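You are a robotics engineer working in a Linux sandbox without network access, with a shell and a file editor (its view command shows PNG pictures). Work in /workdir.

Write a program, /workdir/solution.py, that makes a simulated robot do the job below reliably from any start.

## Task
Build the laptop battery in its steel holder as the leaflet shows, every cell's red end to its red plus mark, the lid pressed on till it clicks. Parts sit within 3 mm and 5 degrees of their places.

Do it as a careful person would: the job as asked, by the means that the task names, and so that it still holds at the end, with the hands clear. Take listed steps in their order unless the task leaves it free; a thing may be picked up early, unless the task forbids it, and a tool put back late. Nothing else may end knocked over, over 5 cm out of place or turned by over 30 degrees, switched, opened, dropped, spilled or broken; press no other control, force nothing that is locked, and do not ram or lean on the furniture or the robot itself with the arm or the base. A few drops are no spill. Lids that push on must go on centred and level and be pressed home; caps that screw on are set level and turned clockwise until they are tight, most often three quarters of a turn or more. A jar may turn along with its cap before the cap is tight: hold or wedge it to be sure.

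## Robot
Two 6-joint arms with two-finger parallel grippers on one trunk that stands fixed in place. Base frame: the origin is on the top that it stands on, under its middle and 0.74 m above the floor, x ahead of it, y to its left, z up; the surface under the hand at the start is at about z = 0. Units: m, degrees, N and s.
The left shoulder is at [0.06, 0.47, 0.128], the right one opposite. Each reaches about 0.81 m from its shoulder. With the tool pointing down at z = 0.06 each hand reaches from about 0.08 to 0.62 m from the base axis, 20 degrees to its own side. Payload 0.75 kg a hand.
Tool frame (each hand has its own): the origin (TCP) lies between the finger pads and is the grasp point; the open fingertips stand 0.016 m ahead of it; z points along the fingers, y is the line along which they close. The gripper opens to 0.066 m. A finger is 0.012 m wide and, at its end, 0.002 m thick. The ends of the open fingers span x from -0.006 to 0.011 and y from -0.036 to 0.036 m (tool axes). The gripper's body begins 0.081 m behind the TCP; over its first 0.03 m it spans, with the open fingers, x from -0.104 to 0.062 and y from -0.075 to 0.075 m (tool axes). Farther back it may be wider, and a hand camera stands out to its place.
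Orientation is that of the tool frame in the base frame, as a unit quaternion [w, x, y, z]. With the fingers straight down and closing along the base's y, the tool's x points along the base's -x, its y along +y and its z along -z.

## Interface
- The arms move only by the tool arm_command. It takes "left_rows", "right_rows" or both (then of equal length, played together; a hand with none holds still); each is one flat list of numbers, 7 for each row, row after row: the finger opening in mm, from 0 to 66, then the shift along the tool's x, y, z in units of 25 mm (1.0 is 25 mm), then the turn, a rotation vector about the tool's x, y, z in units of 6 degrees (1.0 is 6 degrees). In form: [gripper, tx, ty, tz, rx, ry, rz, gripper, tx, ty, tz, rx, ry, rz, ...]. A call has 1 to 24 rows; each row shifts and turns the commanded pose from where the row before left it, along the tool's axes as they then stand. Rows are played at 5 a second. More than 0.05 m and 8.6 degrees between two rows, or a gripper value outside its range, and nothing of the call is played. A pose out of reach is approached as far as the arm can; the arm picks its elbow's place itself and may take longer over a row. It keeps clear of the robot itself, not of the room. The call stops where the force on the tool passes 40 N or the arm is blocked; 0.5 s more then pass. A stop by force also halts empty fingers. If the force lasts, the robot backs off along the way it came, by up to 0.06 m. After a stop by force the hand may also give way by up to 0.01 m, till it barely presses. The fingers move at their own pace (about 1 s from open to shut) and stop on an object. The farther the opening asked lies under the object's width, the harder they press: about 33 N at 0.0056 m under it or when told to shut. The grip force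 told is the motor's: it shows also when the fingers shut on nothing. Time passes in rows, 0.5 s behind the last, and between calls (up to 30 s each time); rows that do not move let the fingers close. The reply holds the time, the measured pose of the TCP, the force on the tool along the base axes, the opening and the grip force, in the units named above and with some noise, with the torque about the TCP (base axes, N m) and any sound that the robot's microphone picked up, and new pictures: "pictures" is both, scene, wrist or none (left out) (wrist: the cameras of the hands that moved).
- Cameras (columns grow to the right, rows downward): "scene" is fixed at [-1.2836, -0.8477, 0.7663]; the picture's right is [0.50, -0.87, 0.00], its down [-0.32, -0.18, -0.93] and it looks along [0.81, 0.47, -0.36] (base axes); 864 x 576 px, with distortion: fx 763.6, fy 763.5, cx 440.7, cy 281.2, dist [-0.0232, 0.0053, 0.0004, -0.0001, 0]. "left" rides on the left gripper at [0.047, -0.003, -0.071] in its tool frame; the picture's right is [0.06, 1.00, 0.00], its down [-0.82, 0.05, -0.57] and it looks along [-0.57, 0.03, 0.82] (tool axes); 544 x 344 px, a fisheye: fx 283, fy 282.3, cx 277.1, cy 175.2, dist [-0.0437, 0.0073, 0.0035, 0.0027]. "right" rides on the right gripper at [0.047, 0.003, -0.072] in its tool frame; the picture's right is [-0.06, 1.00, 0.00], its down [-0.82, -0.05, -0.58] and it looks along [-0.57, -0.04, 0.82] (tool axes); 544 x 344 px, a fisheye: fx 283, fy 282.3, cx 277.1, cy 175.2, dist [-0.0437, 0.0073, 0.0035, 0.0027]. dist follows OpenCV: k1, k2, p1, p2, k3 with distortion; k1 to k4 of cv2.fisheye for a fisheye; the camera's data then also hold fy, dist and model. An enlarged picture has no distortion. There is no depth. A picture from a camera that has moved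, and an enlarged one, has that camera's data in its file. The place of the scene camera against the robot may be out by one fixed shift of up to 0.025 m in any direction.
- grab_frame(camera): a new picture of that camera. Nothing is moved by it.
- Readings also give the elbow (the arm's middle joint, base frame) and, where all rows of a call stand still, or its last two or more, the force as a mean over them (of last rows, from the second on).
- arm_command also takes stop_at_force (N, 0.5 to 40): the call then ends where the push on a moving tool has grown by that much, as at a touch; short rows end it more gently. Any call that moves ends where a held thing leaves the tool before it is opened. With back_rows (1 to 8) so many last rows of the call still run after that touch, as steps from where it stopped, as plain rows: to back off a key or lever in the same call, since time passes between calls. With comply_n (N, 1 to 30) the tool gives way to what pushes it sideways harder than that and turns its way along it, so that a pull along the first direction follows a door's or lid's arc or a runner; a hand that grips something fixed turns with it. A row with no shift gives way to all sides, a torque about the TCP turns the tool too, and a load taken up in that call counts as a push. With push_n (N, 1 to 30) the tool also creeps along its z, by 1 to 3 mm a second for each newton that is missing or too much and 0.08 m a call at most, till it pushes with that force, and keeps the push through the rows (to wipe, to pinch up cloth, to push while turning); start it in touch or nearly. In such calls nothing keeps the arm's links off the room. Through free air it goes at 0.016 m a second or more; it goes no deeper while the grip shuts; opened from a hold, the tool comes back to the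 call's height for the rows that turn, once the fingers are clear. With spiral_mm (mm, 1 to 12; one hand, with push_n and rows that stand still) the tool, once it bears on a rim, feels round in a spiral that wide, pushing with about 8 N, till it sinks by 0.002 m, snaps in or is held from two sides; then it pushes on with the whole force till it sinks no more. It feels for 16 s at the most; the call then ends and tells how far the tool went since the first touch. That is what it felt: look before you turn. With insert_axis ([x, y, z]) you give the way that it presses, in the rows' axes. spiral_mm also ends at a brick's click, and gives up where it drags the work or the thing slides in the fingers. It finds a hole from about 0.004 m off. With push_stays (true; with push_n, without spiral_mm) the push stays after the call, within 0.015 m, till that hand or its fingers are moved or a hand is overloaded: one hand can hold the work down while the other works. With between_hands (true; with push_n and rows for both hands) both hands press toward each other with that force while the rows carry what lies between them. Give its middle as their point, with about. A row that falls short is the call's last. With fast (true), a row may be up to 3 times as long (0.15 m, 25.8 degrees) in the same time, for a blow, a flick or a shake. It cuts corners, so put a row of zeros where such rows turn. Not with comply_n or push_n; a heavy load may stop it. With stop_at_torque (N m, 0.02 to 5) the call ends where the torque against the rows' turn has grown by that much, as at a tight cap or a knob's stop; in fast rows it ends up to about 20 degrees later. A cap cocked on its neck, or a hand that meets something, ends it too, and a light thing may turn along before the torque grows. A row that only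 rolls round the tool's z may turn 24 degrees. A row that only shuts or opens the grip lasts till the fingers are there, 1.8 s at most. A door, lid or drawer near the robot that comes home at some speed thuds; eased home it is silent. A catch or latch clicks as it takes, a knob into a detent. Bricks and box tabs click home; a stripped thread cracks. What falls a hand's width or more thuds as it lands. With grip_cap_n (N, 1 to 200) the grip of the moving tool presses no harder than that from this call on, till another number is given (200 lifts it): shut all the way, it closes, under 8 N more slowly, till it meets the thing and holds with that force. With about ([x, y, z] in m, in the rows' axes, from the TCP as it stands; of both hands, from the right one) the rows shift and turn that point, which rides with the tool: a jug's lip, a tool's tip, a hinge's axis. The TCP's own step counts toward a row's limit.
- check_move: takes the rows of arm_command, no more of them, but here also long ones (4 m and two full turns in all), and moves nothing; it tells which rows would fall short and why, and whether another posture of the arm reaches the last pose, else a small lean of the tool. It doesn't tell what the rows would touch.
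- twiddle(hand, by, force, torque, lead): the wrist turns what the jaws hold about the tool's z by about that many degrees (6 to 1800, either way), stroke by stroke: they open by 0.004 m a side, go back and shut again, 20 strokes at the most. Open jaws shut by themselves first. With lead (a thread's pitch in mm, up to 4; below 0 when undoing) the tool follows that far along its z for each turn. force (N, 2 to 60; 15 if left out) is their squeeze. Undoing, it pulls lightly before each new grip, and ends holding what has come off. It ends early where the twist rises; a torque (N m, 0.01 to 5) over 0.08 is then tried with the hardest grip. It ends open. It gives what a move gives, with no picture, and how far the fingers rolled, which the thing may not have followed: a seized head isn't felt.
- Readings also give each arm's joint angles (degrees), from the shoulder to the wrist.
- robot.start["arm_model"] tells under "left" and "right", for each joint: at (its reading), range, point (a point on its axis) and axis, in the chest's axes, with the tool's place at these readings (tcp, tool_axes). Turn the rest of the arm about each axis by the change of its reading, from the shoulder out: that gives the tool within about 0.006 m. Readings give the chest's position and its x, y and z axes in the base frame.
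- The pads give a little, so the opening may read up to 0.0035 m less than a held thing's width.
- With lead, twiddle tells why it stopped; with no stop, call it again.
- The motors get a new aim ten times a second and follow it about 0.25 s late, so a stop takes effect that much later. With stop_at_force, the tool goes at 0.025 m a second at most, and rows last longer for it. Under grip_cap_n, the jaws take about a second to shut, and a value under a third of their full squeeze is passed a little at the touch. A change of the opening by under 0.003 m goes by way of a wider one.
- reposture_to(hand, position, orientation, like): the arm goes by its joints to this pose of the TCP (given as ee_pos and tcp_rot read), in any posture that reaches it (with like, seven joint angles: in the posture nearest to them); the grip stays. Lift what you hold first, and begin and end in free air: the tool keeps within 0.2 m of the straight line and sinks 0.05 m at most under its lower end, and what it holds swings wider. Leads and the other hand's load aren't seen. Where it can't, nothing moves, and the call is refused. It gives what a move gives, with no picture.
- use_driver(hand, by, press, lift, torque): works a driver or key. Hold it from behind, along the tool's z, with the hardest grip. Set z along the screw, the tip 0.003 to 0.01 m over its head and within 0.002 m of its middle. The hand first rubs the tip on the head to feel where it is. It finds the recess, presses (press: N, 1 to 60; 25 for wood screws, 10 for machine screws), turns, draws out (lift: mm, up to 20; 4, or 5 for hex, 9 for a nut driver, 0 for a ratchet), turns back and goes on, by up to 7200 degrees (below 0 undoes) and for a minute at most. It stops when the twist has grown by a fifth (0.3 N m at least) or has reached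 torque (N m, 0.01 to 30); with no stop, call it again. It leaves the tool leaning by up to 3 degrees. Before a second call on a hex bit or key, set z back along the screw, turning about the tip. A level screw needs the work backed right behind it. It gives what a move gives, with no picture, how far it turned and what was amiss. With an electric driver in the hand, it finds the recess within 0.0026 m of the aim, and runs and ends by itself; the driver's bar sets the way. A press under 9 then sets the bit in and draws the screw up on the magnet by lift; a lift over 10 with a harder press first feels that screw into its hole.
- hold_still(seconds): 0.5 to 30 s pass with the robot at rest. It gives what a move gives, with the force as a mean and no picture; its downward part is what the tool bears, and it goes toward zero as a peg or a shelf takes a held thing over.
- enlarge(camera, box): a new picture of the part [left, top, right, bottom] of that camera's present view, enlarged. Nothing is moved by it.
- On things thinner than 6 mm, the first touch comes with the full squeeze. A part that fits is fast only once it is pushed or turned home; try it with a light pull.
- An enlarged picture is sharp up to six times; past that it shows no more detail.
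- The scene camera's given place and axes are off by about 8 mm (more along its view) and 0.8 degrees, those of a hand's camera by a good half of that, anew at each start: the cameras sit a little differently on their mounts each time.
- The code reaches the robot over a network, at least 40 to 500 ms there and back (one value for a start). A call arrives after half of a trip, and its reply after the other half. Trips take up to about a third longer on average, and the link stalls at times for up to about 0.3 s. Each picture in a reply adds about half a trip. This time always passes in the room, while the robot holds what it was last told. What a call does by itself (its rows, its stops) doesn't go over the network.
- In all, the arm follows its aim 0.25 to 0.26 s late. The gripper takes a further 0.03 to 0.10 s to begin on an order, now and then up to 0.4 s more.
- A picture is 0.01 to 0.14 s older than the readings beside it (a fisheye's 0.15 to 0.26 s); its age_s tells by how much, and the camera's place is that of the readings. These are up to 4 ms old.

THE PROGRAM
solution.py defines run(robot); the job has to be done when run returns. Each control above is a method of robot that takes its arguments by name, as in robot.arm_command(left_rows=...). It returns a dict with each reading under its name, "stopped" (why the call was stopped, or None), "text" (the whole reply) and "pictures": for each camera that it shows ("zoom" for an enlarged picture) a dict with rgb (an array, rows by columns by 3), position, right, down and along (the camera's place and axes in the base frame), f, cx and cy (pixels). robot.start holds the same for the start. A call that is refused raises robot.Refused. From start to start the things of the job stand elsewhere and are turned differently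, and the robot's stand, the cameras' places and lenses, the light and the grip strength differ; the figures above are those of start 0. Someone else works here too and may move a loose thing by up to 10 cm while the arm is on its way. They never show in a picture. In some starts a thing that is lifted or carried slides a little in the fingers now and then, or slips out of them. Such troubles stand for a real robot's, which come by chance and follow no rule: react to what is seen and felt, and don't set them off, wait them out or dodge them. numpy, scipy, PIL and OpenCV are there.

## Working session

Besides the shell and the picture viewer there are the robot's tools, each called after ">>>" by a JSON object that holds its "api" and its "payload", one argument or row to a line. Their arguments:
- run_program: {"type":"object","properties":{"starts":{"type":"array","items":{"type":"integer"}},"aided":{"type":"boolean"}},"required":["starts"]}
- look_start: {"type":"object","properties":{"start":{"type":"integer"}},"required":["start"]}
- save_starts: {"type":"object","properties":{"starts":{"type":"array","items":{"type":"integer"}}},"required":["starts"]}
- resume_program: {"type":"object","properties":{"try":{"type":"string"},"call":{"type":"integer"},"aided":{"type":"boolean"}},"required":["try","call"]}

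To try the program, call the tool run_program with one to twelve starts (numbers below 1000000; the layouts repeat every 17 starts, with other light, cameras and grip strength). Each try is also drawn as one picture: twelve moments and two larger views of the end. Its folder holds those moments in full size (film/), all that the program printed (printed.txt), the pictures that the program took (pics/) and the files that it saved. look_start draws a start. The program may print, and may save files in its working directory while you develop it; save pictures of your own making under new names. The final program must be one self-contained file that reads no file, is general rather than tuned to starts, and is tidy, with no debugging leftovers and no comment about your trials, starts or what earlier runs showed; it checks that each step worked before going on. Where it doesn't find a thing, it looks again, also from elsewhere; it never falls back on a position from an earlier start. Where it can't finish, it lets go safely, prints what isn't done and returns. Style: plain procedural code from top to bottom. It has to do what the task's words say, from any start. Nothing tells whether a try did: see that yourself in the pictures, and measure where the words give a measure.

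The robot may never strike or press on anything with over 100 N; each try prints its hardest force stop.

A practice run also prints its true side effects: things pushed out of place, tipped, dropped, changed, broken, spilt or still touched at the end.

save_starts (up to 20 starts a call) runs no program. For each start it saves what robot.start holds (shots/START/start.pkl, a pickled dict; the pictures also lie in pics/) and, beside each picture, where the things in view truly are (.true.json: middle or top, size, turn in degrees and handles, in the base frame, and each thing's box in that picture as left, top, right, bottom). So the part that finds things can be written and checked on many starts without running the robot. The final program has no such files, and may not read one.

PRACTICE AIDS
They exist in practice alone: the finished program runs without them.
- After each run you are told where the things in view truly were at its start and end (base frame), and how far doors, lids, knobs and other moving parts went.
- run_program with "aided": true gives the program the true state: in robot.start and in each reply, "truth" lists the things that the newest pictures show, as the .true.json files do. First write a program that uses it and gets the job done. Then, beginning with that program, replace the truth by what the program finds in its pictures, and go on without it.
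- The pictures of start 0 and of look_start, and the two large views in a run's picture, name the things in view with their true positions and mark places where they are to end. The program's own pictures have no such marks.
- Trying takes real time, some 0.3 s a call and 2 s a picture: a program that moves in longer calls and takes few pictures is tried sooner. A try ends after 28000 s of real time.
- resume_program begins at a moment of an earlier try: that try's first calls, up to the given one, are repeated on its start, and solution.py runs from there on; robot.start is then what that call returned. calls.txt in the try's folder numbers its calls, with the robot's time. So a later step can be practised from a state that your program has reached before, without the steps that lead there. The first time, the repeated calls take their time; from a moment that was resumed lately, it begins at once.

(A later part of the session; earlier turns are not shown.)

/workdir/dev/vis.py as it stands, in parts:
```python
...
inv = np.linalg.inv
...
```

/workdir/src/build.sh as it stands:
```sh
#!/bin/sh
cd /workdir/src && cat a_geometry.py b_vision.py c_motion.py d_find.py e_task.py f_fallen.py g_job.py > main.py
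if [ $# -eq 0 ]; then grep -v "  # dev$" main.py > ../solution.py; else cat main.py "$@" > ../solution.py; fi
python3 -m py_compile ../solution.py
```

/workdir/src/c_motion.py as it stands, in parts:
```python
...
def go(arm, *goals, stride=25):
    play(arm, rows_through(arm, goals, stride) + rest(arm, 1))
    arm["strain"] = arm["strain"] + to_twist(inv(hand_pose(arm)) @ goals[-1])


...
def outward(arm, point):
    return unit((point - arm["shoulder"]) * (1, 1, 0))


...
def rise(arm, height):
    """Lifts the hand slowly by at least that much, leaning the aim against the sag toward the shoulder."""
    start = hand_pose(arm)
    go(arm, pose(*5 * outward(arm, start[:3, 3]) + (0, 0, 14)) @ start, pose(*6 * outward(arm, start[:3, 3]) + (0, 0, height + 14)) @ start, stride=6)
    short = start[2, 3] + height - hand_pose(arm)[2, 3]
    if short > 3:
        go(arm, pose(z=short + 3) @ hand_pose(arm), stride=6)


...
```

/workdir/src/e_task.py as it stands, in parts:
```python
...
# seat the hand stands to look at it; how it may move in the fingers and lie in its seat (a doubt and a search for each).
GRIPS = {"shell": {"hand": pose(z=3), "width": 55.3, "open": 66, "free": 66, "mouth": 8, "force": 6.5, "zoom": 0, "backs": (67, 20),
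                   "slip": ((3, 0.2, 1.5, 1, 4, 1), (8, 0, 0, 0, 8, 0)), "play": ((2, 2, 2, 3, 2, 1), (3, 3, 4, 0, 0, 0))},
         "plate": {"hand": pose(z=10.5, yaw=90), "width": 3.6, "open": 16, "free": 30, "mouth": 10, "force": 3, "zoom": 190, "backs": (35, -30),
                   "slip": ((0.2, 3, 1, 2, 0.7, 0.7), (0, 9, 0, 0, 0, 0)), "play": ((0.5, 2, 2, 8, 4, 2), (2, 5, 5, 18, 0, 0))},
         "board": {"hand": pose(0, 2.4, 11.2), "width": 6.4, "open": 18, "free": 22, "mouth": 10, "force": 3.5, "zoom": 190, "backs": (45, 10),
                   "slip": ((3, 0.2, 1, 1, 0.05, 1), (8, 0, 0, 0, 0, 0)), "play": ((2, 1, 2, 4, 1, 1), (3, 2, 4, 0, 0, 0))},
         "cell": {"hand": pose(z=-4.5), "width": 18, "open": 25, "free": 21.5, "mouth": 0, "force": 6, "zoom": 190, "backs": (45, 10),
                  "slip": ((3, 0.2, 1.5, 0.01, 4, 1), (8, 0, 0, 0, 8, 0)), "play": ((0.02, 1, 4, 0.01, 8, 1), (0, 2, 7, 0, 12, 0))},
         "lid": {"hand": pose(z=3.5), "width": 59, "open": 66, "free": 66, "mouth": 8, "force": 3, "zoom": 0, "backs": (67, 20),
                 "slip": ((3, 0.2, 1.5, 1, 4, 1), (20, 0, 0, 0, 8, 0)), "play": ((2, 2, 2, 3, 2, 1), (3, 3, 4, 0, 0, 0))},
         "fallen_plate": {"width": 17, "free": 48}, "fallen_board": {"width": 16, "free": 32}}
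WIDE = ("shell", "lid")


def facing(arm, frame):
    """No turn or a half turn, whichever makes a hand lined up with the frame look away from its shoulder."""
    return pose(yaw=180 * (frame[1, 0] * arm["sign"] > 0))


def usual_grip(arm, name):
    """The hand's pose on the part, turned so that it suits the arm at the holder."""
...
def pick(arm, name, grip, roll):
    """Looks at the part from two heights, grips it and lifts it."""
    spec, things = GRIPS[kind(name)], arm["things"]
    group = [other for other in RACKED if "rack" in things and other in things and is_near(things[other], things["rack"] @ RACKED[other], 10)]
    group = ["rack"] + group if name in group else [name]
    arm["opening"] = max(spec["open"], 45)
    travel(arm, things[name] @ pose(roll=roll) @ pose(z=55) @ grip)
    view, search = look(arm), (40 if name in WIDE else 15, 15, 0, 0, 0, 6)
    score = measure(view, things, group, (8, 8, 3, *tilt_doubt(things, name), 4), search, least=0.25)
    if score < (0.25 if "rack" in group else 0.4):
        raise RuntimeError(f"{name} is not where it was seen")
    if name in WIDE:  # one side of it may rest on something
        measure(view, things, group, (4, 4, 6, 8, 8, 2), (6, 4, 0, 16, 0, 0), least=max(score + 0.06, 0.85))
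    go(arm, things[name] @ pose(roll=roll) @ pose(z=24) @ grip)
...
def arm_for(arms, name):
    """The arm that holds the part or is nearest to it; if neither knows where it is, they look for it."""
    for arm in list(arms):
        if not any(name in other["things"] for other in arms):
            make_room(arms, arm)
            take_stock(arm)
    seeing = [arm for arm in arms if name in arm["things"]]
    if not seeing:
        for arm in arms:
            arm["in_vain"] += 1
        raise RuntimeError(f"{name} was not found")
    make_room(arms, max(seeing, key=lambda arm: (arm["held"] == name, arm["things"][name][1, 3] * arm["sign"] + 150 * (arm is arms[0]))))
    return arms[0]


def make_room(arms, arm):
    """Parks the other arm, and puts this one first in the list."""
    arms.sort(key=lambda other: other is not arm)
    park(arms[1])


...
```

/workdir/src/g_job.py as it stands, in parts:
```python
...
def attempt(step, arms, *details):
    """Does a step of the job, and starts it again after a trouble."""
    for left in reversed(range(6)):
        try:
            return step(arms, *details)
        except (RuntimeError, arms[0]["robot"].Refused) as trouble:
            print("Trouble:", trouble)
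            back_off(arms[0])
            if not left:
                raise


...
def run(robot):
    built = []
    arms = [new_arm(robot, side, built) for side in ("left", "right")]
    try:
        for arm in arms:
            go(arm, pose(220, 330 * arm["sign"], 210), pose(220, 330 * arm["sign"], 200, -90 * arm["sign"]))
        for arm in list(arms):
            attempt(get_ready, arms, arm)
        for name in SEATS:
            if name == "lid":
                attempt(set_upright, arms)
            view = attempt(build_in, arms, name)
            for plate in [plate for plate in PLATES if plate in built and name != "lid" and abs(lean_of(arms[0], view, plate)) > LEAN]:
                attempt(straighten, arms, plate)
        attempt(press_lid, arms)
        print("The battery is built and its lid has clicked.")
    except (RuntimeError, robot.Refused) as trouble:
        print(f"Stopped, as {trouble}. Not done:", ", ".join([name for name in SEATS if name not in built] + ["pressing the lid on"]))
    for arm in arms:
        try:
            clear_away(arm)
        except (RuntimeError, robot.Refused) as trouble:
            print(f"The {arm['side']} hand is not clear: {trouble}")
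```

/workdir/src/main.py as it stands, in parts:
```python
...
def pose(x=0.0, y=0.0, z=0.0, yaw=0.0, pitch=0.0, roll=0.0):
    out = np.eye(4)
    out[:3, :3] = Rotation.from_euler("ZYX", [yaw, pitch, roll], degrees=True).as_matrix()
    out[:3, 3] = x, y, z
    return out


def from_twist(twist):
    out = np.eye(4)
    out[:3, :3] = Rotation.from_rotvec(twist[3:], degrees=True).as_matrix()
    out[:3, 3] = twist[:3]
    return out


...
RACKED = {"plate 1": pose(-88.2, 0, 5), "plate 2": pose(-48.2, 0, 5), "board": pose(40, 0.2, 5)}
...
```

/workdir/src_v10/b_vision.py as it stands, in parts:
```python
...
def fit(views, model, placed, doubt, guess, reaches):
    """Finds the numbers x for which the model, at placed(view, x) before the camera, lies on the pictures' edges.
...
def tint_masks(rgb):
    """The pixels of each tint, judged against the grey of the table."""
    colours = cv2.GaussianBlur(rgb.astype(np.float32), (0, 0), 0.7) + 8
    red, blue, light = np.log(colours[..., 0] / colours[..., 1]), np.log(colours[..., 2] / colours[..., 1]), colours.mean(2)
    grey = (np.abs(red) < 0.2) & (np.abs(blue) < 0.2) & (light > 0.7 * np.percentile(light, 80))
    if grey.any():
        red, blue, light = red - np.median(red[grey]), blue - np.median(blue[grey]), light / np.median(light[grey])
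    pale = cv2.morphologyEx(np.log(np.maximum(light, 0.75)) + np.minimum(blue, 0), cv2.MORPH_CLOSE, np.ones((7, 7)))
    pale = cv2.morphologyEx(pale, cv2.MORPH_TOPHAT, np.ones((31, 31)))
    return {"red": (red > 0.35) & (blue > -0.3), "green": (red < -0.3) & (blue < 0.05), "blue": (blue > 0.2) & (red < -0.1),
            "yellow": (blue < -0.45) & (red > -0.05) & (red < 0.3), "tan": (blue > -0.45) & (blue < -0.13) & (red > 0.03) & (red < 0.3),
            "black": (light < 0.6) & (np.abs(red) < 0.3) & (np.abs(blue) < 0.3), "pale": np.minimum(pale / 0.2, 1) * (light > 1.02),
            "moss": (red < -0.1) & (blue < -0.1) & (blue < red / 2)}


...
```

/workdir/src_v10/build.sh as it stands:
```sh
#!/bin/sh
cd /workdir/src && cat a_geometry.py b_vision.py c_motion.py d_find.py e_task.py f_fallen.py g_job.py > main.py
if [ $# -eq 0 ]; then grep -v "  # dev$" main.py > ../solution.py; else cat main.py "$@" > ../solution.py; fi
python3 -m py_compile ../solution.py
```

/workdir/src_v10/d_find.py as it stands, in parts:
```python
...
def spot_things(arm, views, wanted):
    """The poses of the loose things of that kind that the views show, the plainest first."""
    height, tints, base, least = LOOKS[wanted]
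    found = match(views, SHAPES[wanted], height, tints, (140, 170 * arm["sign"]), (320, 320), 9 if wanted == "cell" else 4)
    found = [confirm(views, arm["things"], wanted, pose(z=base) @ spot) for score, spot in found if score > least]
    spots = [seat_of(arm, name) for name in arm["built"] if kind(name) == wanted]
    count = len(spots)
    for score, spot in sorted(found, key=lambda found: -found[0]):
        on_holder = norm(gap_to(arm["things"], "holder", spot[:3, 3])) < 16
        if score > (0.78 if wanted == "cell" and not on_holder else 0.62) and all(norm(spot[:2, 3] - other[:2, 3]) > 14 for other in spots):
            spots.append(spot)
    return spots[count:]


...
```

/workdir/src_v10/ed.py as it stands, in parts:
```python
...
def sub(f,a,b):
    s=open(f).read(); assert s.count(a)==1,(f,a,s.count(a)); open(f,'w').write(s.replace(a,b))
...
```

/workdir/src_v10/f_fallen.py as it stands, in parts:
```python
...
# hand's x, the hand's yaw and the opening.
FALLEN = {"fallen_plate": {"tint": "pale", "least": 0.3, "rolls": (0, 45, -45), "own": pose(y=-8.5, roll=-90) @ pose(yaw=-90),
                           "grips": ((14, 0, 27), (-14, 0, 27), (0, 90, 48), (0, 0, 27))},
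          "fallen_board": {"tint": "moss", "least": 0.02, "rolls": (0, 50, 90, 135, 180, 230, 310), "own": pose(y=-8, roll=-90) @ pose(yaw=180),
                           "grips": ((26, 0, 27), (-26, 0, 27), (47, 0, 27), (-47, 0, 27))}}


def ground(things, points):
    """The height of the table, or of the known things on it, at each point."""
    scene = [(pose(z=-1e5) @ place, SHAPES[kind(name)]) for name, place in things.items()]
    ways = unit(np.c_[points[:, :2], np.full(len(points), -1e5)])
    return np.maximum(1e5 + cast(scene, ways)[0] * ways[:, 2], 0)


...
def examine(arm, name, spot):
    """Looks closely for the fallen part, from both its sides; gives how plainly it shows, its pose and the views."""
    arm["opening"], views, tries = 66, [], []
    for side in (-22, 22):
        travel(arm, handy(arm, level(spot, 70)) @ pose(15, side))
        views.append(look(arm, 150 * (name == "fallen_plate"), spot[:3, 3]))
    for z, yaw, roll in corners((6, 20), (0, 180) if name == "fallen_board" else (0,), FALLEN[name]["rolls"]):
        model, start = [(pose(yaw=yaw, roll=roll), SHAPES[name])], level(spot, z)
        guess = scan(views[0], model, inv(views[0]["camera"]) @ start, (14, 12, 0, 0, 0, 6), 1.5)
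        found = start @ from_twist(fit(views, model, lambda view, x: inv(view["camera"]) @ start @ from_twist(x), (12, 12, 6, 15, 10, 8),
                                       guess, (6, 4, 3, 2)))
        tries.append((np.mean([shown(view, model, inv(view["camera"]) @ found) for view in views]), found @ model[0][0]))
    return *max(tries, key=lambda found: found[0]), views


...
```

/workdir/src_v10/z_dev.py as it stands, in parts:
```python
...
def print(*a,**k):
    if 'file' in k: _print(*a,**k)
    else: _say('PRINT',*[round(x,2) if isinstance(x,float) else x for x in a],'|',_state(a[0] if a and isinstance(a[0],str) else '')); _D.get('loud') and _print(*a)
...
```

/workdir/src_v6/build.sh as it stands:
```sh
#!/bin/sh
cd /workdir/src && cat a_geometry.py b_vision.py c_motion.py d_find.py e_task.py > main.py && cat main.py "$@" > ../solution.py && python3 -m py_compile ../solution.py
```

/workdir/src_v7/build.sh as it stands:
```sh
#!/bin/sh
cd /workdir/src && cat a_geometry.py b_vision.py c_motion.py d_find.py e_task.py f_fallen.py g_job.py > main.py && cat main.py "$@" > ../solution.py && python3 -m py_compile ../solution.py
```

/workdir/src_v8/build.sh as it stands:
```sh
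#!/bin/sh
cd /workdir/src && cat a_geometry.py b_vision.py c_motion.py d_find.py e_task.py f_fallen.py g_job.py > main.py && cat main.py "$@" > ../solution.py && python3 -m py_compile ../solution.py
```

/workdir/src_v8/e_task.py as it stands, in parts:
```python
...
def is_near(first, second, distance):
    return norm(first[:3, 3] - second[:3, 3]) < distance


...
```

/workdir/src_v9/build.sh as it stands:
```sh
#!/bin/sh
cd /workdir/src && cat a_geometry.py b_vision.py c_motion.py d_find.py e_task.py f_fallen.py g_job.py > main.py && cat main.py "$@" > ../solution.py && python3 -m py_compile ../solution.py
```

```bash
cd /workdir/src; python3 - <<'E'
from ed import *
sub('b_vision.py','''            "yellow": (blue < -0.45) & (red > -0.05) & (red < 0.3), "tan": (blue > -0.45) & (blue < -0.13) & (red > 0.03) & (red < 0.3),
''','''            "yellow": (blue < -0.45) & (red > -0.05) & (red < 0.3),
            "tan": (blue > -0.45) & (blue < -0.13) & (red > 0.03) & (red < 0.3),
''')
sub('c_motion.py','''    go(arm, pose(*5 * outward(arm, start[:3, 3]) + (0, 0, 14)) @ start, pose(*6 * outward(arm, start[:3, 3]) + (0, 0, height + 14)) @ start, stride=6)
''','''    away = outward(arm, start[:3, 3])
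    go(arm, pose(*5 * away + (0, 0, 14)) @ start, pose(*6 * away + (0, 0, height + 14)) @ start, stride=6)
''')
sub('d_find.py','''        if score > (0.78 if wanted == "cell" and not on_holder else 0.62) and all(norm(spot[:2, 3] - other[:2, 3]) > 14 for other in spots):
''','''        apart = all(norm(spot[:2, 3] - other[:2, 3]) > 14 for other in spots)
        if apart and score > (0.78 if wanted == "cell" and not on_holder else 0.62):
''')
s=open('e_task.py').read(); a=s.index('GRIPS = {'); b=s.index('WIDE = ')
s=s[:a]+'''GRIPS = {
    "shell": {"hand": pose(z=3), "width": 55.3, "open": 66, "free": 66, "mouth": 8, "force": 6.5, "zoom": 0,
              "backs": (67, 20), "slip": ((3, 0.2, 1.5, 1, 4, 1), (8, 0, 0, 0, 8, 0)),
              "play": ((2, 2, 2, 3, 2, 1), (3, 3, 4, 0, 0, 0))},
    "plate": {"hand": pose(z=10.5, yaw=90), "width": 3.6, "open": 16, "free": 30, "mouth": 10, "force": 3, "zoom": 190,
              "backs": (35, -30), "slip": ((0.2, 3, 1, 2, 0.7, 0.7), (0, 9, 0, 0, 0, 0)),
              "play": ((0.5, 2, 2, 8, 4, 2), (2, 5, 5, 18, 0, 0))},
    "board": {"hand": pose(0, 2.4, 11.2), "width": 6.4, "open": 18, "free": 22, "mouth": 10, "force": 3.5, "zoom": 190,
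              "backs": (45, 10), "slip": ((3, 0.2, 1, 1, 0.05, 1), (8, 0, 0, 0, 0, 0)),
              "play": ((2, 1, 2, 4, 1, 1), (3, 2, 4, 0, 0, 0))},
    "cell": {"hand": pose(z=-4.5), "width": 18, "open": 25, "free": 21.5, "mouth": 0, "force": 6, "zoom": 190,
             "backs": (45, 10), "slip": ((3, 0.2, 1.5, 0.01, 4, 1), (8, 0, 0, 0, 8, 0)),
             "play": ((0.02, 1, 4, 0.01, 8, 1), (0, 2, 7, 0, 12, 0))},
    "lid": {"hand": pose(z=3.5), "width": 59, "open": 66, "free": 66, "mouth": 8, "force": 3, "zoom": 0,
            "backs": (67, 20), "slip": ((3, 0.2, 1.5, 1, 4, 1), (20, 0, 0, 0, 8, 0)),
            "play": ((2, 2, 2, 3, 2, 1), (3, 3, 4, 0, 0, 0))},
    "fallen_plate": {"width": 17, "free": 48},
    "fallen_board": {"width": 16, "free": 32},
}
'''+s[b:]; open('e_task.py','w').write(s)
sub('e_task.py','''    group = [other for other in RACKED if "rack" in things and other in things and is_near(things[other], things["rack"] @ RACKED[other], 10)]
    group = ["rack"] + group if name in group else [name]
''','''    racked = [other for other in RACKED if "rack" in things and other in things
              and is_near(things[other], things["rack"] @ RACKED[other], 10)]
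    group = ["rack"] + racked if name in racked else [name]
''')
sub('e_task.py','''    make_room(arms, max(seeing, key=lambda arm: (arm["held"] == name, arm["things"][name][1, 3] * arm["sign"] + 150 * (arm is arms[0]))))
    return arms[0]
''','''    best = max(seeing, key=lambda arm: (arm["held"] == name, arm["things"][name][1, 3] * arm["sign"] + 150 * (arm is arms[0])))
    make_room(arms, best)
    return best
''')
s=open('f_fallen.py').read(); a=s.index('FALLEN = {'); b=s.index('\n\ndef ground')
s=s[:a]+'''FALLEN = {
    "fallen_plate": {"tint": "pale", "least": 0.3, "rolls": (0, 45, -45),
                     "own": pose(y=-8.5, roll=-90) @ pose(yaw=-90), "grips": ((14, 0, 27), (-14, 0, 27), (0, 90, 48), (0, 0, 27))},
    "fallen_board": {"tint": "moss", "least": 0.02, "rolls": (0, 50, 90, 135, 180, 230, 310),
                     "own": pose(y=-8, roll=-90) @ pose(yaw=180), "grips": ((26, 0, 27), (-26, 0, 27), (47, 0, 27), (-47, 0, 27))},
}
'''+s[b:]; open('f_fallen.py','w').write(s)
sub('f_fallen.py','''        found = start @ from_twist(fit(views, model, lambda view, x: inv(view["camera"]) @ start @ from_twist(x), (12, 12, 6, 15, 10, 8),
                                       guess, (6, 4, 3, 2)))
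''','''        found = start @ from_twist(fit(views, model, lambda view, x: inv(view["camera"]) @ start @ from_twist(x),
                                       (12, 12, 6, 15, 10, 8), guess, (6, 4, 3, 2)))
''')
sub('g_job.py','''        except (RuntimeError, arms[0]["robot"].Refused) as trouble:
            print("Trouble:", trouble)
''','''        except Exception as trouble:
            print("Trouble:", trouble)
            isinstance(trouble, RuntimeError) or print(_tb.format_exc())  # dev
''')
sub('g_job.py','''    except (RuntimeError, robot.Refused) as trouble:
        print(f"Stopped''','''    except Exception as trouble:
        print(f"Stopped''')
sub('g_job.py','''        except (RuntimeError, robot.Refused) as trouble:''','''        except Exception as trouble:''')
E
./build.sh z_dev.py; awk '$1>=435 && $1<=480' ../runs/049_start97/dev.txt | grep -v "TEXT None" | sed 's/  */ /g' | cut -c1-150; python3 -W ignore mv.py 49 2>&1 | tail -15
```

```text
435 opening (21.5,) 21.1 0.0
439 measure holder 2 0.88 [ 0.6 0.3 0.1 -0.4 0.3 -0. ] 0.5s
439 measure holder 1 0.81 [-0.7 -0.2 -0. 0. 0. -0.1] 0.1s
439 measure shell 1 0.93 [ 0.7 0.2 -0. 0. 0. 0.2] 0.3s
439 measure cell 1 1 0.94 [-0. 0.3 0.1 -0. 0.4 0. ] 0.2s
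439 PRINT cell 1 seated [-0. 0.3 0.1 -0. 0.4 0. ] 0.3 | (0,2,z23,t1)
439 PRINT plate 2 lean -0.2 | (0,-0,z23,t0)
440 == pick cell 2 left roll 0.0 d=280 t= 622.5
443 measure cell 2 1 0.99 [ 2. -0.9 -0.3 0. -0. 0.1] 0.1s
446 measure cell 2 1 0.93 [ 0.3 0.4 0.5 -0. -0. 0. ] 0.1s
464 glide 18 steps h=-1.3 [-0.1 -0.2 -1.3 -0.9 -0.1 -0.1] [0.9 0.2 1.1]
466 opening (0,) 20.6 20.4
466 PRINT Trouble: cell 2 was not gripped | 
467 opening (21.5,) 21.1 0.0
480 match ('black',) [(0.71, 50, 427, -5), (0.49, 37, 395, -30), (0.48, 127, -2, 78), (0.41, 75, -150, -93)] 0.6s
480 measure lid 1 0.40 [ 1.8 8.8 0.3 -0. 0. -1.2] 0.0s
480 measure lid 1 0.24 [-0. 0. 0. 0. 0. 0.] 0.0s
480 measure lid 1 0.37 [-2.2 9.2 0.5 -0.6 0.1 -0.8] 0.0s
480 measure lid 1 0.26 [-0. 0. 0. 0. 0. 0.] 0.0s
480 measure lid 1 0.43 [-6.2 6.4 0.8 -4.3 7.7 -1.3] 0.0s
480 measure lid 1 0.27 [-0. 0. 0. 0. 0. 0.] 0.0s
480 measure lid 1 0.14 [0. 0. 0. 0. 0. 0.] 0.0s
480 measure lid 1 0.11 [0. 0. 0. 0. 0. 0.] 0.0s
480 measure lid 1 0.11 [0. 0. 0. 0. 0. 0.] 0.0s
480 measure lid 1 0.10 [0. 0. 0. 0. 0. 0.] 0.0s
480 measure lid 1 0.09 [-0. 0. 0. 0. 0. 0.] 0.0s
480 measure lid 1 0.14 [-0. 0. 0. 0. 0. 0.] 0.0s
480 measure lid 1 0.23 [0. 0. 0. 0. 0. 0.] 0.0s
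480 measure lid 1 0.30 [0. 0. 0. 0. 0. 0.] 0.0s
480 measure lid 1 0.47 [-4.1 -3.8 0. 1.4 5.2 -1.4] 0.1s
480 measure lid 1 0.41 [-0.5 4.1 -0.3 0.3 7.5 -3.3] 0.0s
480 measure lid 1 0.37 [-0.6 0. -0.7 0. 0. 0.2] 0.0s
480 measure lid 1 0.12 [-0. 0. 0. 0. 0. -0.] 0.0s
480 measure lid 1 0.35 [ 1.4 0.1 -0.2 0.8 0.1 -0.8] 0.0s
480 measure lid 1 0.12 [ 0. 0. 0. 0. 0. -0.] 0.0s
480 measure lid 1 0.37 [ 2.3 1. -0.5 19.9 2.6 -0.7] 0.0s
480 measure lid 1 0.12 [-0. 0. 0. 0. 0. -0.] 0.0s
480 match ('green', 'red') [(1.0, 100, 192, 12), (0.99, 80, 290, 12), (0.97, 177, 310, 12), (0.97, 187, 262, 12), (0.96, 87, 240, -168), (0.92, 115, -
480 measure cell 1 1.00 [-1.8 1.3 -0.4 0. -0. -0.1] 0.1s
480 measure cell 1 1.00 [-2.4 0.6 -0.3 -0. -0. -0. ] 0.1s
480 measure cell 1 1.00 [ 0.5 0.6 -0.4 -0. -0. -0.1] 0.1s
480 measure cell 1 1.00 [ 1.1 -0.7 -0.3 -0. 0. 0. ] 0.1s
480 measure cell 1 1.00 [-0.1 -1.1 -0.4 0. -0. -0.1] 0.1s
480 measure cell 1 0.99 [-4.3 0.3 -0.4 -0. 1. 0.7] 0.1s
480 measure cell 1 0.67 [ 1.1 -5.4 -0.1 -0. 0.2 -1.5] 0.1s
480 measure cell 1 0.69 [ 1.1 -5.2 -0.4 0. -2. -1.7] 0.1s
480 measure cell 1 0.45 [ 3.9 -1.8 0.1 0. 0. 0.6] 0.1s
480 measure cell 1 0.40 [ 3.9 -1.8 -0.2 0. 0.1 0.6] 0.1s
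480 measure cell 1 0.39 [ 6. -1.6 0. 0. 1.4 0.4] 0.1s
480 measure cell 1 0.54 [ 3.4 2.2 -0.3 0. -0. -0.7] 0.1s
480 measure cell 1 0.37 [-0.4 2.6 0.1 0. -0.2 -0.6] 0.1s
480 measure cell 1 0.38 [ 0.3 2.5 0.1 0. -5.1 -0.2] 0.1s
12
```

```bash
cd /workdir/src; ./build.sh; cp ../solution.py ../src/clean_A.py; grep -c "dev\|truth" ../solution.py; wc -l ../solution.py
```

```text
0
1586 ../solution.py
```

>>> {"api": "run_program", "payload": {
  "starts": [108,109,110,111,112,113,114,115,116,117,118,119]
}}

```text
start 108: the program ran to its end; ended at 1623 s after 1066 calls; force stops 0; side effects: none; picture: runs/051_start108/film.png
truly, at the start (base frame, m): steel battery holder middle [0.122, 0.022, 0.009], turned -88.0 degrees; lower battery shell middle [-0.007, -0.288, 0.006], turned -77.0 degrees; contact plate middle [0.235, -0.228, 0.014], turned -103.0 degrees; contact plate middle [0.226, -0.266, 0.014], turned -103.0 degrees; protection board middle [0.208, -0.353, 0.013], turned -103.0 degrees; lithium cell middle [0.024, 0.341, 0.014], turned -6.0 degrees; lithium cell middle [0.019, 0.292, 0.014], turned 174.0 degrees; lithium cell middle [0.013, 0.242, 0.014], turned -6.0 degrees; lithium cell middle [0.124, 0.33, 0.014], turned -6.0 degrees; lithium cell middle [0.118, 0.281, 0.014], turned -6.0 degrees; lithium cell middle [0.113, 0.231, 0.014], turned 174.0 degrees; battery lid middle [0.11, -0.259, 0.007], turned -91.0 degrees; slotted parts rack middle [0.215, -0.313, 0.007], turned -103.0 degrees; cell rack middle [0.069, 0.286, 0.004], turned -96.0 degrees; leaflet middle [0.368, 0.05, 0.133], turned -79.0 degrees
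truly, at the end (base frame, m): steel battery holder middle [0.122, 0.022, 0.009], turned -88.0 degrees; lower battery shell middle [0.121, 0.022, 0.018], turned -88.0 degrees; contact plate middle [0.115, 0.058, 0.022], turned -88.0 degrees; contact plate middle [0.118, -0.014, 0.022], turned -88.0 degrees; protection board middle [0.143, 0.023, 0.022], turned -88.0 degrees; lithium cell middle [0.102, 0.093, 0.023], turned -88.0 degrees; lithium cell middle [0.108, -0.05, 0.023], turned -87.0 degrees; lithium cell middle [0.127, 0.022, 0.023], turned -87.0 degrees; lithium cell middle [0.105, 0.022, 0.023], turned -88.0 degrees; lithium cell middle [0.124, 0.094, 0.023], turned -88.0 degrees; lithium cell middle [0.131, -0.049, 0.023], turned -88.0 degrees; battery lid middle [0.121, 0.022, 0.028], turned -88.0 degrees; slotted parts rack middle [0.212, -0.318, 0.007], turned -102.0 degrees; cell rack middle [0.063, 0.264, 0.004], turned -90.0 degrees; leaflet middle [0.368, 0.05, 0.133], turned -79.0 degrees
The battery is built and its lid has clicked.

start 109: the program ran to its end; ended at 1095 s after 854 calls; force stops 0; side effects: none; picture: runs/051_start109/film.png
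truly, at the start (base frame, m): steel battery holder middle [0.147, 0.021, 0.009], turned -71.0 degrees; lower battery shell middle [0.0, -0.171, 0.006], turned -92.0 degrees; contact plate middle [0.209, -0.161, 0.014], turned -85.0 degrees; contact plate middle [0.212, -0.201, 0.014], turned -85.0 degrees; protection board middle [0.222, -0.288, 0.013], turned -85.0 degrees; lithium cell middle [0.115, 0.313, 0.014], turned 5.0 degrees; lithium cell middle [0.119, 0.263, 0.014], turned -175.0 degrees; lithium cell middle [0.123, 0.214, 0.014], turned 5.0 degrees; lithium cell middle [0.215, 0.322, 0.014], turned 5.0 degrees; lithium cell middle [0.219, 0.272, 0.014], turned 5.0 degrees; lithium cell middle [0.223, 0.222, 0.014], turned -175.0 degrees; battery lid middle [0.125, -0.26, 0.007], turned -90.0 degrees; leaflet middle [0.411, -0.115, 0.133], turned -78.0 degrees; slotted parts rack middle [0.216, -0.249, 0.007], turned -85.0 degrees; cell rack middle [0.169, 0.268, 0.004], turned -85.0 degrees
truly, at the end (base frame, m): steel battery holder middle [0.147, 0.021, 0.009], turned -71.0 degrees; lower battery shell middle [0.147, 0.02, 0.018], turned -71.0 degrees; contact plate middle [0.131, 0.053, 0.022], turned -71.0 degrees; contact plate middle [0.154, -0.015, 0.022], turned -71.0 degrees; protection board middle [0.168, 0.027, 0.022], turned -71.0 degrees; lithium cell middle [0.108, 0.083, 0.023], turned -71.0 degrees; lithium cell middle [0.132, 0.015, 0.023], turned -71.0 degrees; lithium cell middle [0.153, 0.023, 0.023], turned -71.0 degrees; lithium cell middle [0.156, -0.053, 0.023], turned -71.0 degrees; lithium cell middle [0.129, 0.091, 0.023], turned -71.0 degrees; lithium cell middle [0.177, -0.046, 0.023], turned -71.0 degrees; battery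 lid middle [0.147, 0.02, 0.028], turned -71.0 degrees; slotted parts rack middle [0.213, -0.258, 0.007], turned -85.0 degrees; cell rack middle [0.169, 0.268, 0.004], turned -85.0 degrees; leaflet middle [0.411, -0.115, 0.133], turned -78.0 degrees
The battery is built and its lid has clicked.

start 110: the program ran to its end; ended at 1613 s after 1002 calls; force stops 0; side effects: none; picture: runs/051_start110/film.png
truly, at the start (base frame, m): steel battery holder middle [0.152, 0.014, 0.009], turned -96.0 degrees; lower battery shell middle [-0.014, -0.284, 0.006], turned -90.0 degrees; contact plate middle [0.189, -0.2, 0.014], turned -68.0 degrees; contact plate middle [0.204, -0.237, 0.014], turned -68.0 degrees; protection board middle [0.239, -0.318, 0.013], turned -68.0 degrees; lithium cell middle [0.052, 0.335, 0.014], turned 5.0 degrees; lithium cell middle [0.056, 0.286, 0.014], turned -175.0 degrees; lithium cell middle [0.06, 0.236, 0.014], turned 5.0 degrees; lithium cell middle [0.151, 0.344, 0.014], turned 5.0 degrees; lithium cell middle [0.156, 0.294, 0.014], turned 5.0 degrees; lithium cell middle [0.16, 0.244, 0.014], turned -175.0 degrees; battery lid middle [0.087, -0.284, 0.007], turned -91.0 degrees; leaflet middle [0.407, -0.081, 0.133], turned -91.0 degrees; slotted parts rack middle [0.222, -0.282, 0.007], turned -68.0 degrees; cell rack middle [0.106, 0.29, 0.004], turned -85.0 degrees
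truly, at the end (base frame, m): steel battery holder middle [0.152, 0.014, 0.009], turned -96.0 degrees; lower battery shell middle [0.151, 0.013, 0.018], turned -95.0 degrees; contact plate middle [0.15, 0.05, 0.022], turned -95.0 degrees; contact plate middle [0.143, -0.022, 0.022], turned -95.0 degrees; protection board middle [0.173, 0.012, 0.022], turned -95.0 degrees; lithium cell middle [0.142, 0.086, 0.023], turned -95.0 degrees; lithium cell middle [0.129, -0.056, 0.023], turned -95.0 degrees; lithium cell middle [0.158, 0.012, 0.023], turned -95.0 degrees; lithium cell middle [0.135, 0.015, 0.023], turned -95.0 degrees; lithium cell middle [0.164, 0.084, 0.023], turned -95.0 degrees; lithium cell middle [0.151, -0.059, 0.023], turned -95.0 degrees; battery lid middle [0.151, 0.013, 0.028], turned -95.0 degrees; slotted parts rack middle [0.218, -0.289, 0.007], turned -67.0 degrees; cell rack middle [0.107, 0.266, 0.004], turned -82.0 degrees; leaflet middle [0.407, -0.081, 0.133], turned -91.0 degrees
Trouble: cell 1 was not gripped
The battery is built and its lid has clicked.

start 111: the program ran to its end; ended at 1331 s after 1045 calls; force stops 0; side effects: none; picture: runs/051_start111/film.png
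truly, at the start (base frame, m): steel battery holder middle [0.165, -0.052, 0.009], turned 113.0 degrees; lower battery shell middle [0.25, 0.254, 0.006], turned 90.0 degrees; contact plate middle [0.004, 0.128, 0.014], turned 98.0 degrees; contact plate middle [-0.001, 0.168, 0.014], turned 98.0 degrees; protection board middle [-0.015, 0.255, 0.013], turned 98.0 degrees; lithium cell middle [0.179, -0.374, 0.014], turned 166.0 degrees; lithium cell middle [0.191, -0.325, 0.014], turned -14.0 degrees; lithium cell middle [0.203, -0.277, 0.014], turned 166.0 degrees; lithium cell middle [0.082, -0.35, 0.014], turned 166.0 degrees; lithium cell middle [0.094, -0.301, 0.014], turned 166.0 degrees; lithium cell middle [0.106, -0.253, 0.014], turned -14.0 degrees; battery lid middle [0.1, 0.246, 0.007], turned 83.0 degrees; cell rack middle [0.142, -0.313, 0.004], turned 76.0 degrees
truly, at the end (base frame, m): steel battery holder middle [0.165, -0.052, 0.009], turned 113.0 degrees; lower battery shell middle [0.165, -0.053, 0.018], turned 113.0 degrees; contact plate middle [0.155, -0.019, 0.022], turned 113.0 degrees; protection board middle [0.144, -0.061, 0.022], turned 113.0 degrees; lithium cell middle [0.179, -0.047, 0.023], turned 113.0 degrees; lithium cell middle [0.131, 0.01, 0.023], turned 113.0 degrees; lithium cell middle [0.151, 0.019, 0.023], turned 113.0 degrees; lithium cell middle [0.159, -0.056, 0.023], turned 113.0 degrees; battery lid middle [0.165, -0.053, 0.028], turned 113.0 degrees; cell rack middle [0.154, -0.279, 0.004], turned 76.0 degrees; slotted parts rack middle [-0.007, 0.222, 0.007], turned 98.0 degrees
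The battery is built and its lid has clicked.

start 112: the program ran to its end; ended at 1339 s after 1039 calls; force stops 0; side effects: none; picture: runs/051_start112/film.png
truly, at the start (base frame, m): steel battery holder middle [0.157, 0.023, 0.009], turned -81.0 degrees; lower battery shell middle [-0.008, -0.247, 0.006], turned -101.0 degrees; contact plate middle [0.296, -0.18, 0.014], turned -89.0 degrees; contact plate middle [0.296, -0.22, 0.014], turned -89.0 degrees; protection board middle [0.3, -0.308, 0.013], turned -89.0 degrees; lithium cell middle [0.056, 0.313, 0.014], turned -2.0 degrees; lithium cell middle [0.054, 0.263, 0.014], turned 178.0 degrees; lithium cell middle [0.052, 0.213, 0.014], turned -2.0 degrees; lithium cell middle [0.156, 0.31, 0.014], turned -2.0 degrees; lithium cell middle [0.154, 0.26, 0.014], turned -2.0 degrees; lithium cell middle [0.152, 0.21, 0.014], turned 178.0 degrees; battery lid middle [0.162, -0.28, 0.007], turned -108.0 degrees; leaflet middle [0.398, 0.121, 0.133], turned -100.0 degrees; slotted parts rack middle [0.297, -0.268, 0.007], turned -89.0 degrees; cell rack middle [0.104, 0.262, 0.004], turned -92.0 degrees
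truly, at the end (base frame, m): steel battery holder middle [0.157, 0.023, 0.009], turned -81.0 degrees; lower battery shell middle [0.156, 0.023, 0.018], turned -81.0 degrees; contact plate middle [0.146, 0.057, 0.022], turned -81.0 degrees; contact plate middle [0.157, -0.014, 0.022], turned -81.0 degrees; protection board middle [0.178, 0.026, 0.022], turned -81.0 degrees; lithium cell middle [0.13, 0.091, 0.023], turned -81.0 degrees; lithium cell middle [0.152, -0.051, 0.023], turned -81.0 degrees; lithium cell middle [0.163, 0.024, 0.023], turned -81.0 degrees; lithium cell middle [0.14, 0.021, 0.023], turned -81.0 degrees; lithium cell middle [0.152, 0.094, 0.023], turned -81.0 degrees; lithium cell middle [0.173, -0.048, 0.023], turned -81.0 degrees; battery lid middle [0.156, 0.023, 0.028], turned -81.0 degrees; slotted parts rack middle [0.294, -0.272, 0.007], turned -89.0 degrees; cell rack middle [0.104, 0.262, 0.004], turned -92.0 degrees; leaflet middle [0.398, 0.121, 0.133], turned -100.0 degrees
The battery is built and its lid has clicked.

start 113: the program ran to its end; ended at 1385 s after 968 calls; force stops 0; side effects: none; picture: runs/051_start113/film.png
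truly, at the start (base frame, m): steel battery holder middle [0.143, 0.021, 0.009], turned -101.0 degrees; lower battery shell middle [-0.023, -0.292, 0.006], turned -93.0 degrees; contact plate middle [0.2, -0.211, 0.014], turned -88.0 degrees; contact plate middle [0.201, -0.251, 0.014], turned -88.0 degrees; protection board middle [0.208, -0.339, 0.013], turned -88.0 degrees; lithium cell middle [0.037, 0.333, 0.014], turned 3.0 degrees; lithium cell middle [0.04, 0.283, 0.014], turned -177.0 degrees; lithium cell middle [0.042, 0.234, 0.014], turned 3.0 degrees; lithium cell middle [0.137, 0.339, 0.014], turned 3.0 degrees; lithium cell middle [0.14, 0.289, 0.014], turned 3.0 degrees; lithium cell middle [0.142, 0.239, 0.014], turned -177.0 degrees; battery lid middle [0.064, -0.242, 0.007], turned -91.0 degrees; slotted parts rack middle [0.203, -0.299, 0.007], turned -88.0 degrees; cell rack middle [0.09, 0.286, 0.004], turned -87.0 degrees
truly, at the end (base frame, m): steel battery holder middle [0.143, 0.021, 0.009], turned -101.0 degrees; lower battery shell middle [0.143, 0.021, 0.018], turned -101.0 degrees; contact plate middle [0.146, 0.057, 0.022], turned -101.0 degrees; contact plate middle [0.132, -0.013, 0.022], turned -101.0 degrees; protection board middle [0.165, 0.018, 0.022], turned -101.0 degrees; lithium cell middle [0.141, 0.096, 0.023], turned -101.0 degrees; lithium cell middle [0.114, -0.046, 0.023], turned -101.0 degrees; lithium cell middle [0.15, 0.021, 0.023], turned -101.0 degrees; lithium cell middle [0.127, 0.025, 0.023], turned -101.0 degrees; lithium cell middle [0.163, 0.091, 0.023], turned -101.0 degrees; lithium cell middle [0.135, -0.051, 0.023], turned -101.0 degrees; battery lid middle [0.143, 0.021, 0.028], turned -101.0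 degrees; slotted parts rack middle [0.202, -0.302, 0.007], turned -87.0 degrees; cell rack middle [0.088, 0.263, 0.004], turned -83.0 degrees; leaflet middle [0.42, 0.025, 0.133], turned -69.0 degrees
Trouble: cell 1 was not gripped
The battery is built and its lid has clicked.

start 114: the program ran to its end; ended at 1235 s after 892 calls; force stops 0; side effects: none; picture: runs/051_start114/film.png
truly, at the start (base frame, m): steel battery holder middle [0.142, 0.012, 0.009], turned -103.0 degrees; lower battery shell middle [0.009, -0.286, 0.006], turned -86.0 degrees; contact plate middle [0.213, -0.211, 0.014], turned -75.0 degrees; contact plate middle [0.223, -0.25, 0.014], turned -75.0 degrees; protection board middle [0.247, -0.334, 0.013], turned -75.0 degrees; lithium cell middle [0.084, 0.298, 0.014], turned 14.0 degrees; lithium cell middle [0.096, 0.249, 0.014], turned -166.0 degrees; lithium cell middle [0.107, 0.201, 0.014], turned 14.0 degrees; lithium cell middle [0.181, 0.321, 0.014], turned 14.0 degrees; lithium cell middle [0.193, 0.273, 0.014], turned 14.0 degrees; lithium cell middle [0.204, 0.224, 0.014], turned -166.0 degrees; battery lid middle [0.09, -0.288, 0.007], turned -91.0 degrees; leaflet middle [0.411, 0.056, 0.133], turned -83.0 degrees; cell rack middle [0.144, 0.261, 0.004], turned -76.0 degrees; slotted parts rack middle [0.235, -0.296, 0.007], turned -75.0 degrees
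truly, at the end (base frame, m): steel battery holder middle [0.142, 0.012, 0.009], turned -103.0 degrees; lower battery shell middle [0.142, 0.012, 0.018], turned -103.0 degrees; contact plate middle [0.145, 0.048, 0.022], turned -103.0 degrees; contact plate middle [0.13, -0.022, 0.022], turned -103.0 degrees; protection board middle [0.163, 0.008, 0.022], turned -103.0 degrees; lithium cell middle [0.142, 0.086, 0.023], turned -103.0 degrees; lithium cell middle [0.111, -0.055, 0.023], turned -103.0 degrees; lithium cell middle [0.148, 0.01, 0.023], turned -102.0 degrees; lithium cell middle [0.126, 0.016, 0.023], turned -103.0 degrees; lithium cell middle [0.163, 0.081, 0.023], turned -103.0 degrees; lithium cell middle [0.132, -0.06, 0.023], turned -103.0 degrees; battery lid middle [0.142, 0.012, 0.028], turned -103.0 degrees; slotted parts rack middle [0.233, -0.3, 0.007], turned -75.0 degrees; cell rack middle [0.144, 0.261, 0.004], turned -76.0 degrees; leaflet middle [0.411, 0.056, 0.133], turned -83.0 degrees
The battery is built and its lid has clicked.

start 115: the program ran to its end; ended at 1777 s after 1279 calls; force stops 0; side effects: none; picture: runs/051_start115/film.png
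truly, at the start (base frame, m): steel battery holder middle [0.149, 0.019, 0.009], turned -102.0 degrees; lower battery shell middle [-0.009, -0.232, 0.006], turned -80.0 degrees; contact plate middle [0.192, -0.215, 0.014], turned -86.0 degrees; contact plate middle [0.195, -0.255, 0.014], turned -86.0 degrees; protection board middle [0.204, -0.343, 0.013], turned -86.0 degrees; lithium cell middle [0.063, 0.334, 0.014], turned -6.0 degrees; lithium cell middle [0.058, 0.284, 0.014], turned 174.0 degrees; lithium cell middle [0.053, 0.234, 0.014], turned -6.0 degrees; lithium cell middle [0.163, 0.323, 0.014], turned -6.0 degrees; lithium cell middle [0.157, 0.273, 0.014], turned -6.0 degrees; lithium cell middle [0.152, 0.223, 0.014], turned 174.0 degrees; battery lid middle [0.091, -0.295, 0.007], turned -89.0 degrees; cell rack middle [0.108, 0.279, 0.004], turned -96.0 degrees; slotted parts rack middle [0.199, -0.303, 0.007], turned -86.0 degrees; leaflet middle [0.415, -0.047, 0.133], turned -72.0 degrees
truly, at the end (base frame, m): steel battery holder middle [0.149, 0.019, 0.009], turned -102.0 degrees; lower battery shell middle [0.148, 0.019, 0.018], turned -102.0 degrees; contact plate middle [0.151, 0.054, 0.022], turned -102.0 degrees; contact plate middle [0.136, -0.016, 0.022], turned -102.0 degrees; protection board middle [0.169, 0.014, 0.022], turned -102.0 degrees; lithium cell middle [0.147, 0.092, 0.023], turned -102.0 degrees; lithium cell middle [0.117, -0.048, 0.023], turned -102.0 degrees; lithium cell middle [0.154, 0.017, 0.023], turned -102.0 degrees; lithium cell middle [0.132, 0.023, 0.023], turned -102.0 degrees; lithium cell middle [0.169, 0.087, 0.023], turned -102.0 degrees; lithium cell middle [0.138, -0.052, 0.023], turned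 -102.0 degrees; battery lid middle [0.148, 0.019, 0.028], turned -102.0 degrees; slotted parts rack middle [0.195, -0.309, 0.007], turned -86.0 degrees; cell rack middle [0.105, 0.26, 0.004], turned -91.0 degrees; leaflet middle [0.415, -0.047, 0.133], turned -72.0 degrees
The battery is built and its lid has clicked.

start 116: the program ran to its end; ended at 1290 s after 892 calls; force stops 0; side effects: none; picture: runs/051_start116/film.png
truly, at the start (base frame, m): steel battery holder middle [0.15, -0.002, 0.009], turned -70.0 degrees; lower battery shell middle [0.005, -0.265, 0.006], turned -98.0 degrees; contact plate middle [0.187, -0.217, 0.014], turned -77.0 degrees; contact plate middle [0.196, -0.256, 0.014], turned -77.0 degrees; protection board middle [0.217, -0.342, 0.013], turned -77.0 degrees; lithium cell middle [0.012, 0.296, 0.014], turned 6.0 degrees; lithium cell middle [0.018, 0.246, 0.014], turned -174.0 degrees; lithium cell middle [0.023, 0.196, 0.014], turned 6.0 degrees; lithium cell middle [0.112, 0.306, 0.014], turned 6.0 degrees; lithium cell middle [0.117, 0.256, 0.014], turned 6.0 degrees; lithium cell middle [0.122, 0.207, 0.014], turned -174.0 degrees; battery lid middle [0.103, -0.281, 0.007], turned -93.0 degrees; leaflet middle [0.41, 0.028, 0.133], turned -91.0 degrees; slotted parts rack middle [0.206, -0.303, 0.007], turned -77.0 degrees; cell rack middle [0.067, 0.251, 0.004], turned -84.0 degrees
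truly, at the end (base frame, m): steel battery holder middle [0.209, 0.05, 0.009], turned -69.0 degrees; lower battery shell middle [0.209, 0.05, 0.018], turned -69.0 degrees; contact plate middle [0.192, 0.082, 0.022], turned -69.0 degrees; contact plate middle [0.217, 0.015, 0.022], turned -69.0 degrees; protection board middle [0.23, 0.057, 0.022], turned -69.0 degrees; lithium cell middle [0.195, 0.044, 0.023], turned -69.0 degrees; lithium cell middle [0.19, 0.119, 0.023], turned -69.0 degrees; lithium cell middle [0.241, -0.015, 0.023], turned -69.0 degrees; lithium cell middle [0.169, 0.111, 0.023], turned -69.0 degrees; lithium cell middle [0.22, -0.023, 0.023], turned -69.0 degrees; lithium cell middle [0.215, 0.053, 0.023], turned -69.0 degrees; battery lid middle [0.209, 0.05, 0.028], turned -69.0 degrees; slotted parts rack middle [0.203, -0.308, 0.007], turned -77.0 degrees; cell rack middle [0.067, 0.251, 0.004], turned -84.0 degrees; leaflet middle [0.41, 0.028, 0.133], turned -91.0 degrees
Trouble: the holder is not where it was seen
The battery is built and its lid has clicked.

start 117: the program ran to its end; ended at 1839 s after 1077 calls; force stops 0; side effects: none; picture: runs/051_start117/film.png
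truly, at the start (base frame, m): steel battery holder middle [0.157, 0.024, 0.009], turned -72.0 degrees; lower battery shell middle [-0.018, -0.26, 0.006], turned -87.0 degrees; contact plate middle [0.227, -0.19, 0.014], turned -94.0 degrees; contact plate middle [0.224, -0.23, 0.014], turned -94.0 degrees; protection board middle [0.221, -0.318, 0.013], turned -94.0 degrees; lithium cell middle [-0.011, 0.311, 0.014], turned 6.0 degrees; lithium cell middle [-0.006, 0.261, 0.014], turned -174.0 degrees; lithium cell middle [-0.001, 0.211, 0.014], turned 6.0 degrees; lithium cell middle [0.088, 0.32, 0.014], turned 6.0 degrees; lithium cell middle [0.093, 0.271, 0.014], turned 6.0 degrees; lithium cell middle [0.098, 0.221, 0.014], turned -174.0 degrees; battery lid middle [0.094, -0.241, 0.007], turned -85.0 degrees; slotted parts rack middle [0.221, -0.278, 0.007], turned -94.0 degrees; leaflet middle [0.407, -0.066, 0.133], turned -83.0 degrees; cell rack middle [0.043, 0.266, 0.004], turned -84.0 degrees
truly, at the end (base frame, m): steel battery holder middle [0.157, 0.024, 0.009], turned -72.0 degrees; lower battery shell middle [0.156, 0.023, 0.018], turned -72.0 degrees; contact plate middle [0.141, 0.056, 0.022], turned -72.0 degrees; contact plate middle [0.163, -0.012, 0.022], turned -72.0 degrees; protection board middle [0.177, 0.029, 0.022], turned -72.0 degrees; lithium cell middle [0.141, 0.018, 0.023], turned -72.0 degrees; lithium cell middle [0.14, 0.094, 0.023], turned -72.0 degrees; lithium cell middle [0.185, -0.043, 0.023], turned -72.0 degrees; lithium cell middle [0.119, 0.086, 0.023], turned -72.0 degrees; lithium cell middle [0.164, -0.05, 0.023], turned -72.0 degrees; lithium cell middle [0.162, 0.025, 0.023], turned -72.0 degrees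; battery lid middle [0.156, 0.023, 0.028], turned -72.0 degrees; slotted parts rack middle [0.217, -0.286, 0.007], turned -94.0 degrees; cell rack middle [0.043, 0.266, 0.004], turned -84.0 degrees; leaflet middle [0.407, -0.066, 0.133], turned -83.0 degrees
The battery is built and its lid has clicked.

start 118: the program ran to its end; ended at 1417 s after 973 calls; force stops 0; side effects: none; picture: runs/051_start118/film.png
truly, at the start (base frame, m): steel battery holder middle [0.158, 0.019, 0.009], turned -114.0 degrees; lower battery shell middle [-0.019, -0.267, 0.006], turned -84.0 degrees; contact plate middle [0.217, -0.218, 0.014], turned -93.0 degrees; contact plate middle [0.214, -0.258, 0.014], turned -93.0 degrees; protection board middle [0.212, -0.346, 0.013], turned -93.0 degrees; lithium cell middle [0.078, 0.326, 0.014], turned -13.0 degrees; lithium cell middle [0.067, 0.278, 0.014], turned 167.0 degrees; lithium cell middle [0.055, 0.229, 0.014], turned -13.0 degrees; lithium cell middle [0.176, 0.304, 0.014], turned -13.0 degrees; lithium cell middle [0.164, 0.255, 0.014], turned -13.0 degrees; lithium cell middle [0.153, 0.206, 0.014], turned 167.0 degrees; battery lid middle [0.101, -0.27, 0.007], turned -106.0 degrees; leaflet middle [0.44, -0.013, 0.133], turned -95.0 degrees; cell rack middle [0.115, 0.266, 0.004], turned -103.0 degrees; slotted parts rack middle [0.211, -0.306, 0.007], turned -93.0 degrees
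truly, at the end (base frame, m): steel battery holder middle [0.158, 0.019, 0.009], turned -114.0 degrees; lower battery shell middle [0.157, 0.019, 0.018], turned -114.0 degrees; contact plate middle [0.167, 0.054, 0.022], turned -114.0 degrees; contact plate middle [0.138, -0.012, 0.022], turned -114.0 degrees; protection board middle [0.177, 0.01, 0.022], turned -114.0 degrees; lithium cell middle [0.172, 0.091, 0.023], turned -114.0 degrees; lithium cell middle [0.143, 0.026, 0.023], turned -114.0 degrees; lithium cell middle [0.163, 0.017, 0.023], turned -114.0 degrees; lithium cell middle [0.114, -0.041, 0.023], turned -114.0 degrees; lithium cell middle [0.193, 0.082, 0.023], turned -114.0 degrees; lithium cell middle [0.134, -0.049, 0.023], turned -114.0 degrees; battery lid middle [0.157, 0.019, 0.028], turned -114.0 degrees; slotted parts rack middle [0.209, -0.31, 0.007], turned -93.0 degrees; cell rack middle [0.114, 0.25, 0.004], turned -99.0 degrees; leaflet middle [0.44, -0.013, 0.133], turned -95.0 degrees
The battery is built and its lid has clicked.

start 119: the program ran to its end; ended at 1368 s after 1083 calls; force stops 0; side effects: none; picture: runs/051_start119/film.png
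truly, at the start (base frame, m): steel battery holder middle [0.151, 0.02, 0.009], turned -74.0 degrees; lower battery shell middle [-0.009, -0.273, 0.006], turned -90.0 degrees; contact plate middle [0.189, -0.157, 0.014], turned -95.0 degrees; contact plate middle [0.186, -0.197, 0.014], turned -95.0 degrees; protection board middle [0.181, -0.285, 0.013], turned -95.0 degrees; lithium cell middle [0.052, 0.328, 0.014], turned -8.0 degrees; lithium cell middle [0.045, 0.279, 0.014], turned 172.0 degrees; lithium cell middle [0.039, 0.229, 0.014], turned -8.0 degrees; lithium cell middle [0.151, 0.315, 0.014], turned -8.0 degrees; lithium cell middle [0.144, 0.265, 0.014], turned -8.0 degrees; lithium cell middle [0.138, 0.216, 0.014], turned 172.0 degrees; battery lid middle [0.076, -0.241, 0.007], turned -86.0 degrees; slotted parts rack middle [0.182, -0.245, 0.007], turned -95.0 degrees; cell rack middle [0.095, 0.272, 0.004], turned -98.0 degrees; leaflet middle [0.415, -0.091, 0.133], turned -102.0 degrees
truly, at the end (base frame, m): steel battery holder middle [0.151, 0.02, 0.009], turned -74.0 degrees; lower battery shell middle [0.151, 0.02, 0.018], turned -74.0 degrees; contact plate middle [0.136, 0.053, 0.022], turned -74.0 degrees; contact plate middle [0.156, -0.016, 0.022], turned -73.0 degrees; protection board middle [0.172, 0.025, 0.022], turned -74.0 degrees; lithium cell middle [0.115, 0.084, 0.023], turned -74.0 degrees; lithium cell middle [0.156, -0.053, 0.023], turned -74.0 degrees; lithium cell middle [0.156, 0.022, 0.023], turned -74.0 degrees; lithium cell middle [0.135, 0.016, 0.023], turned -74.0 degrees; lithium cell middle [0.136, 0.09, 0.023], turned -74.0 degrees; lithium cell middle [0.176, -0.048, 0.023], turned -74.0 degrees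; battery lid middle [0.151, 0.02, 0.028], turned -74.0 degrees; slotted parts rack middle [0.18, -0.252, 0.007], turned -95.0 degrees; cell rack middle [0.092, 0.257, 0.004], turned -93.0 degrees; leaflet middle [0.415, -0.091, 0.133], turned -102.0 degrees
Trouble: cell 1 was not gripped
The battery is built and its lid has clicked.
```

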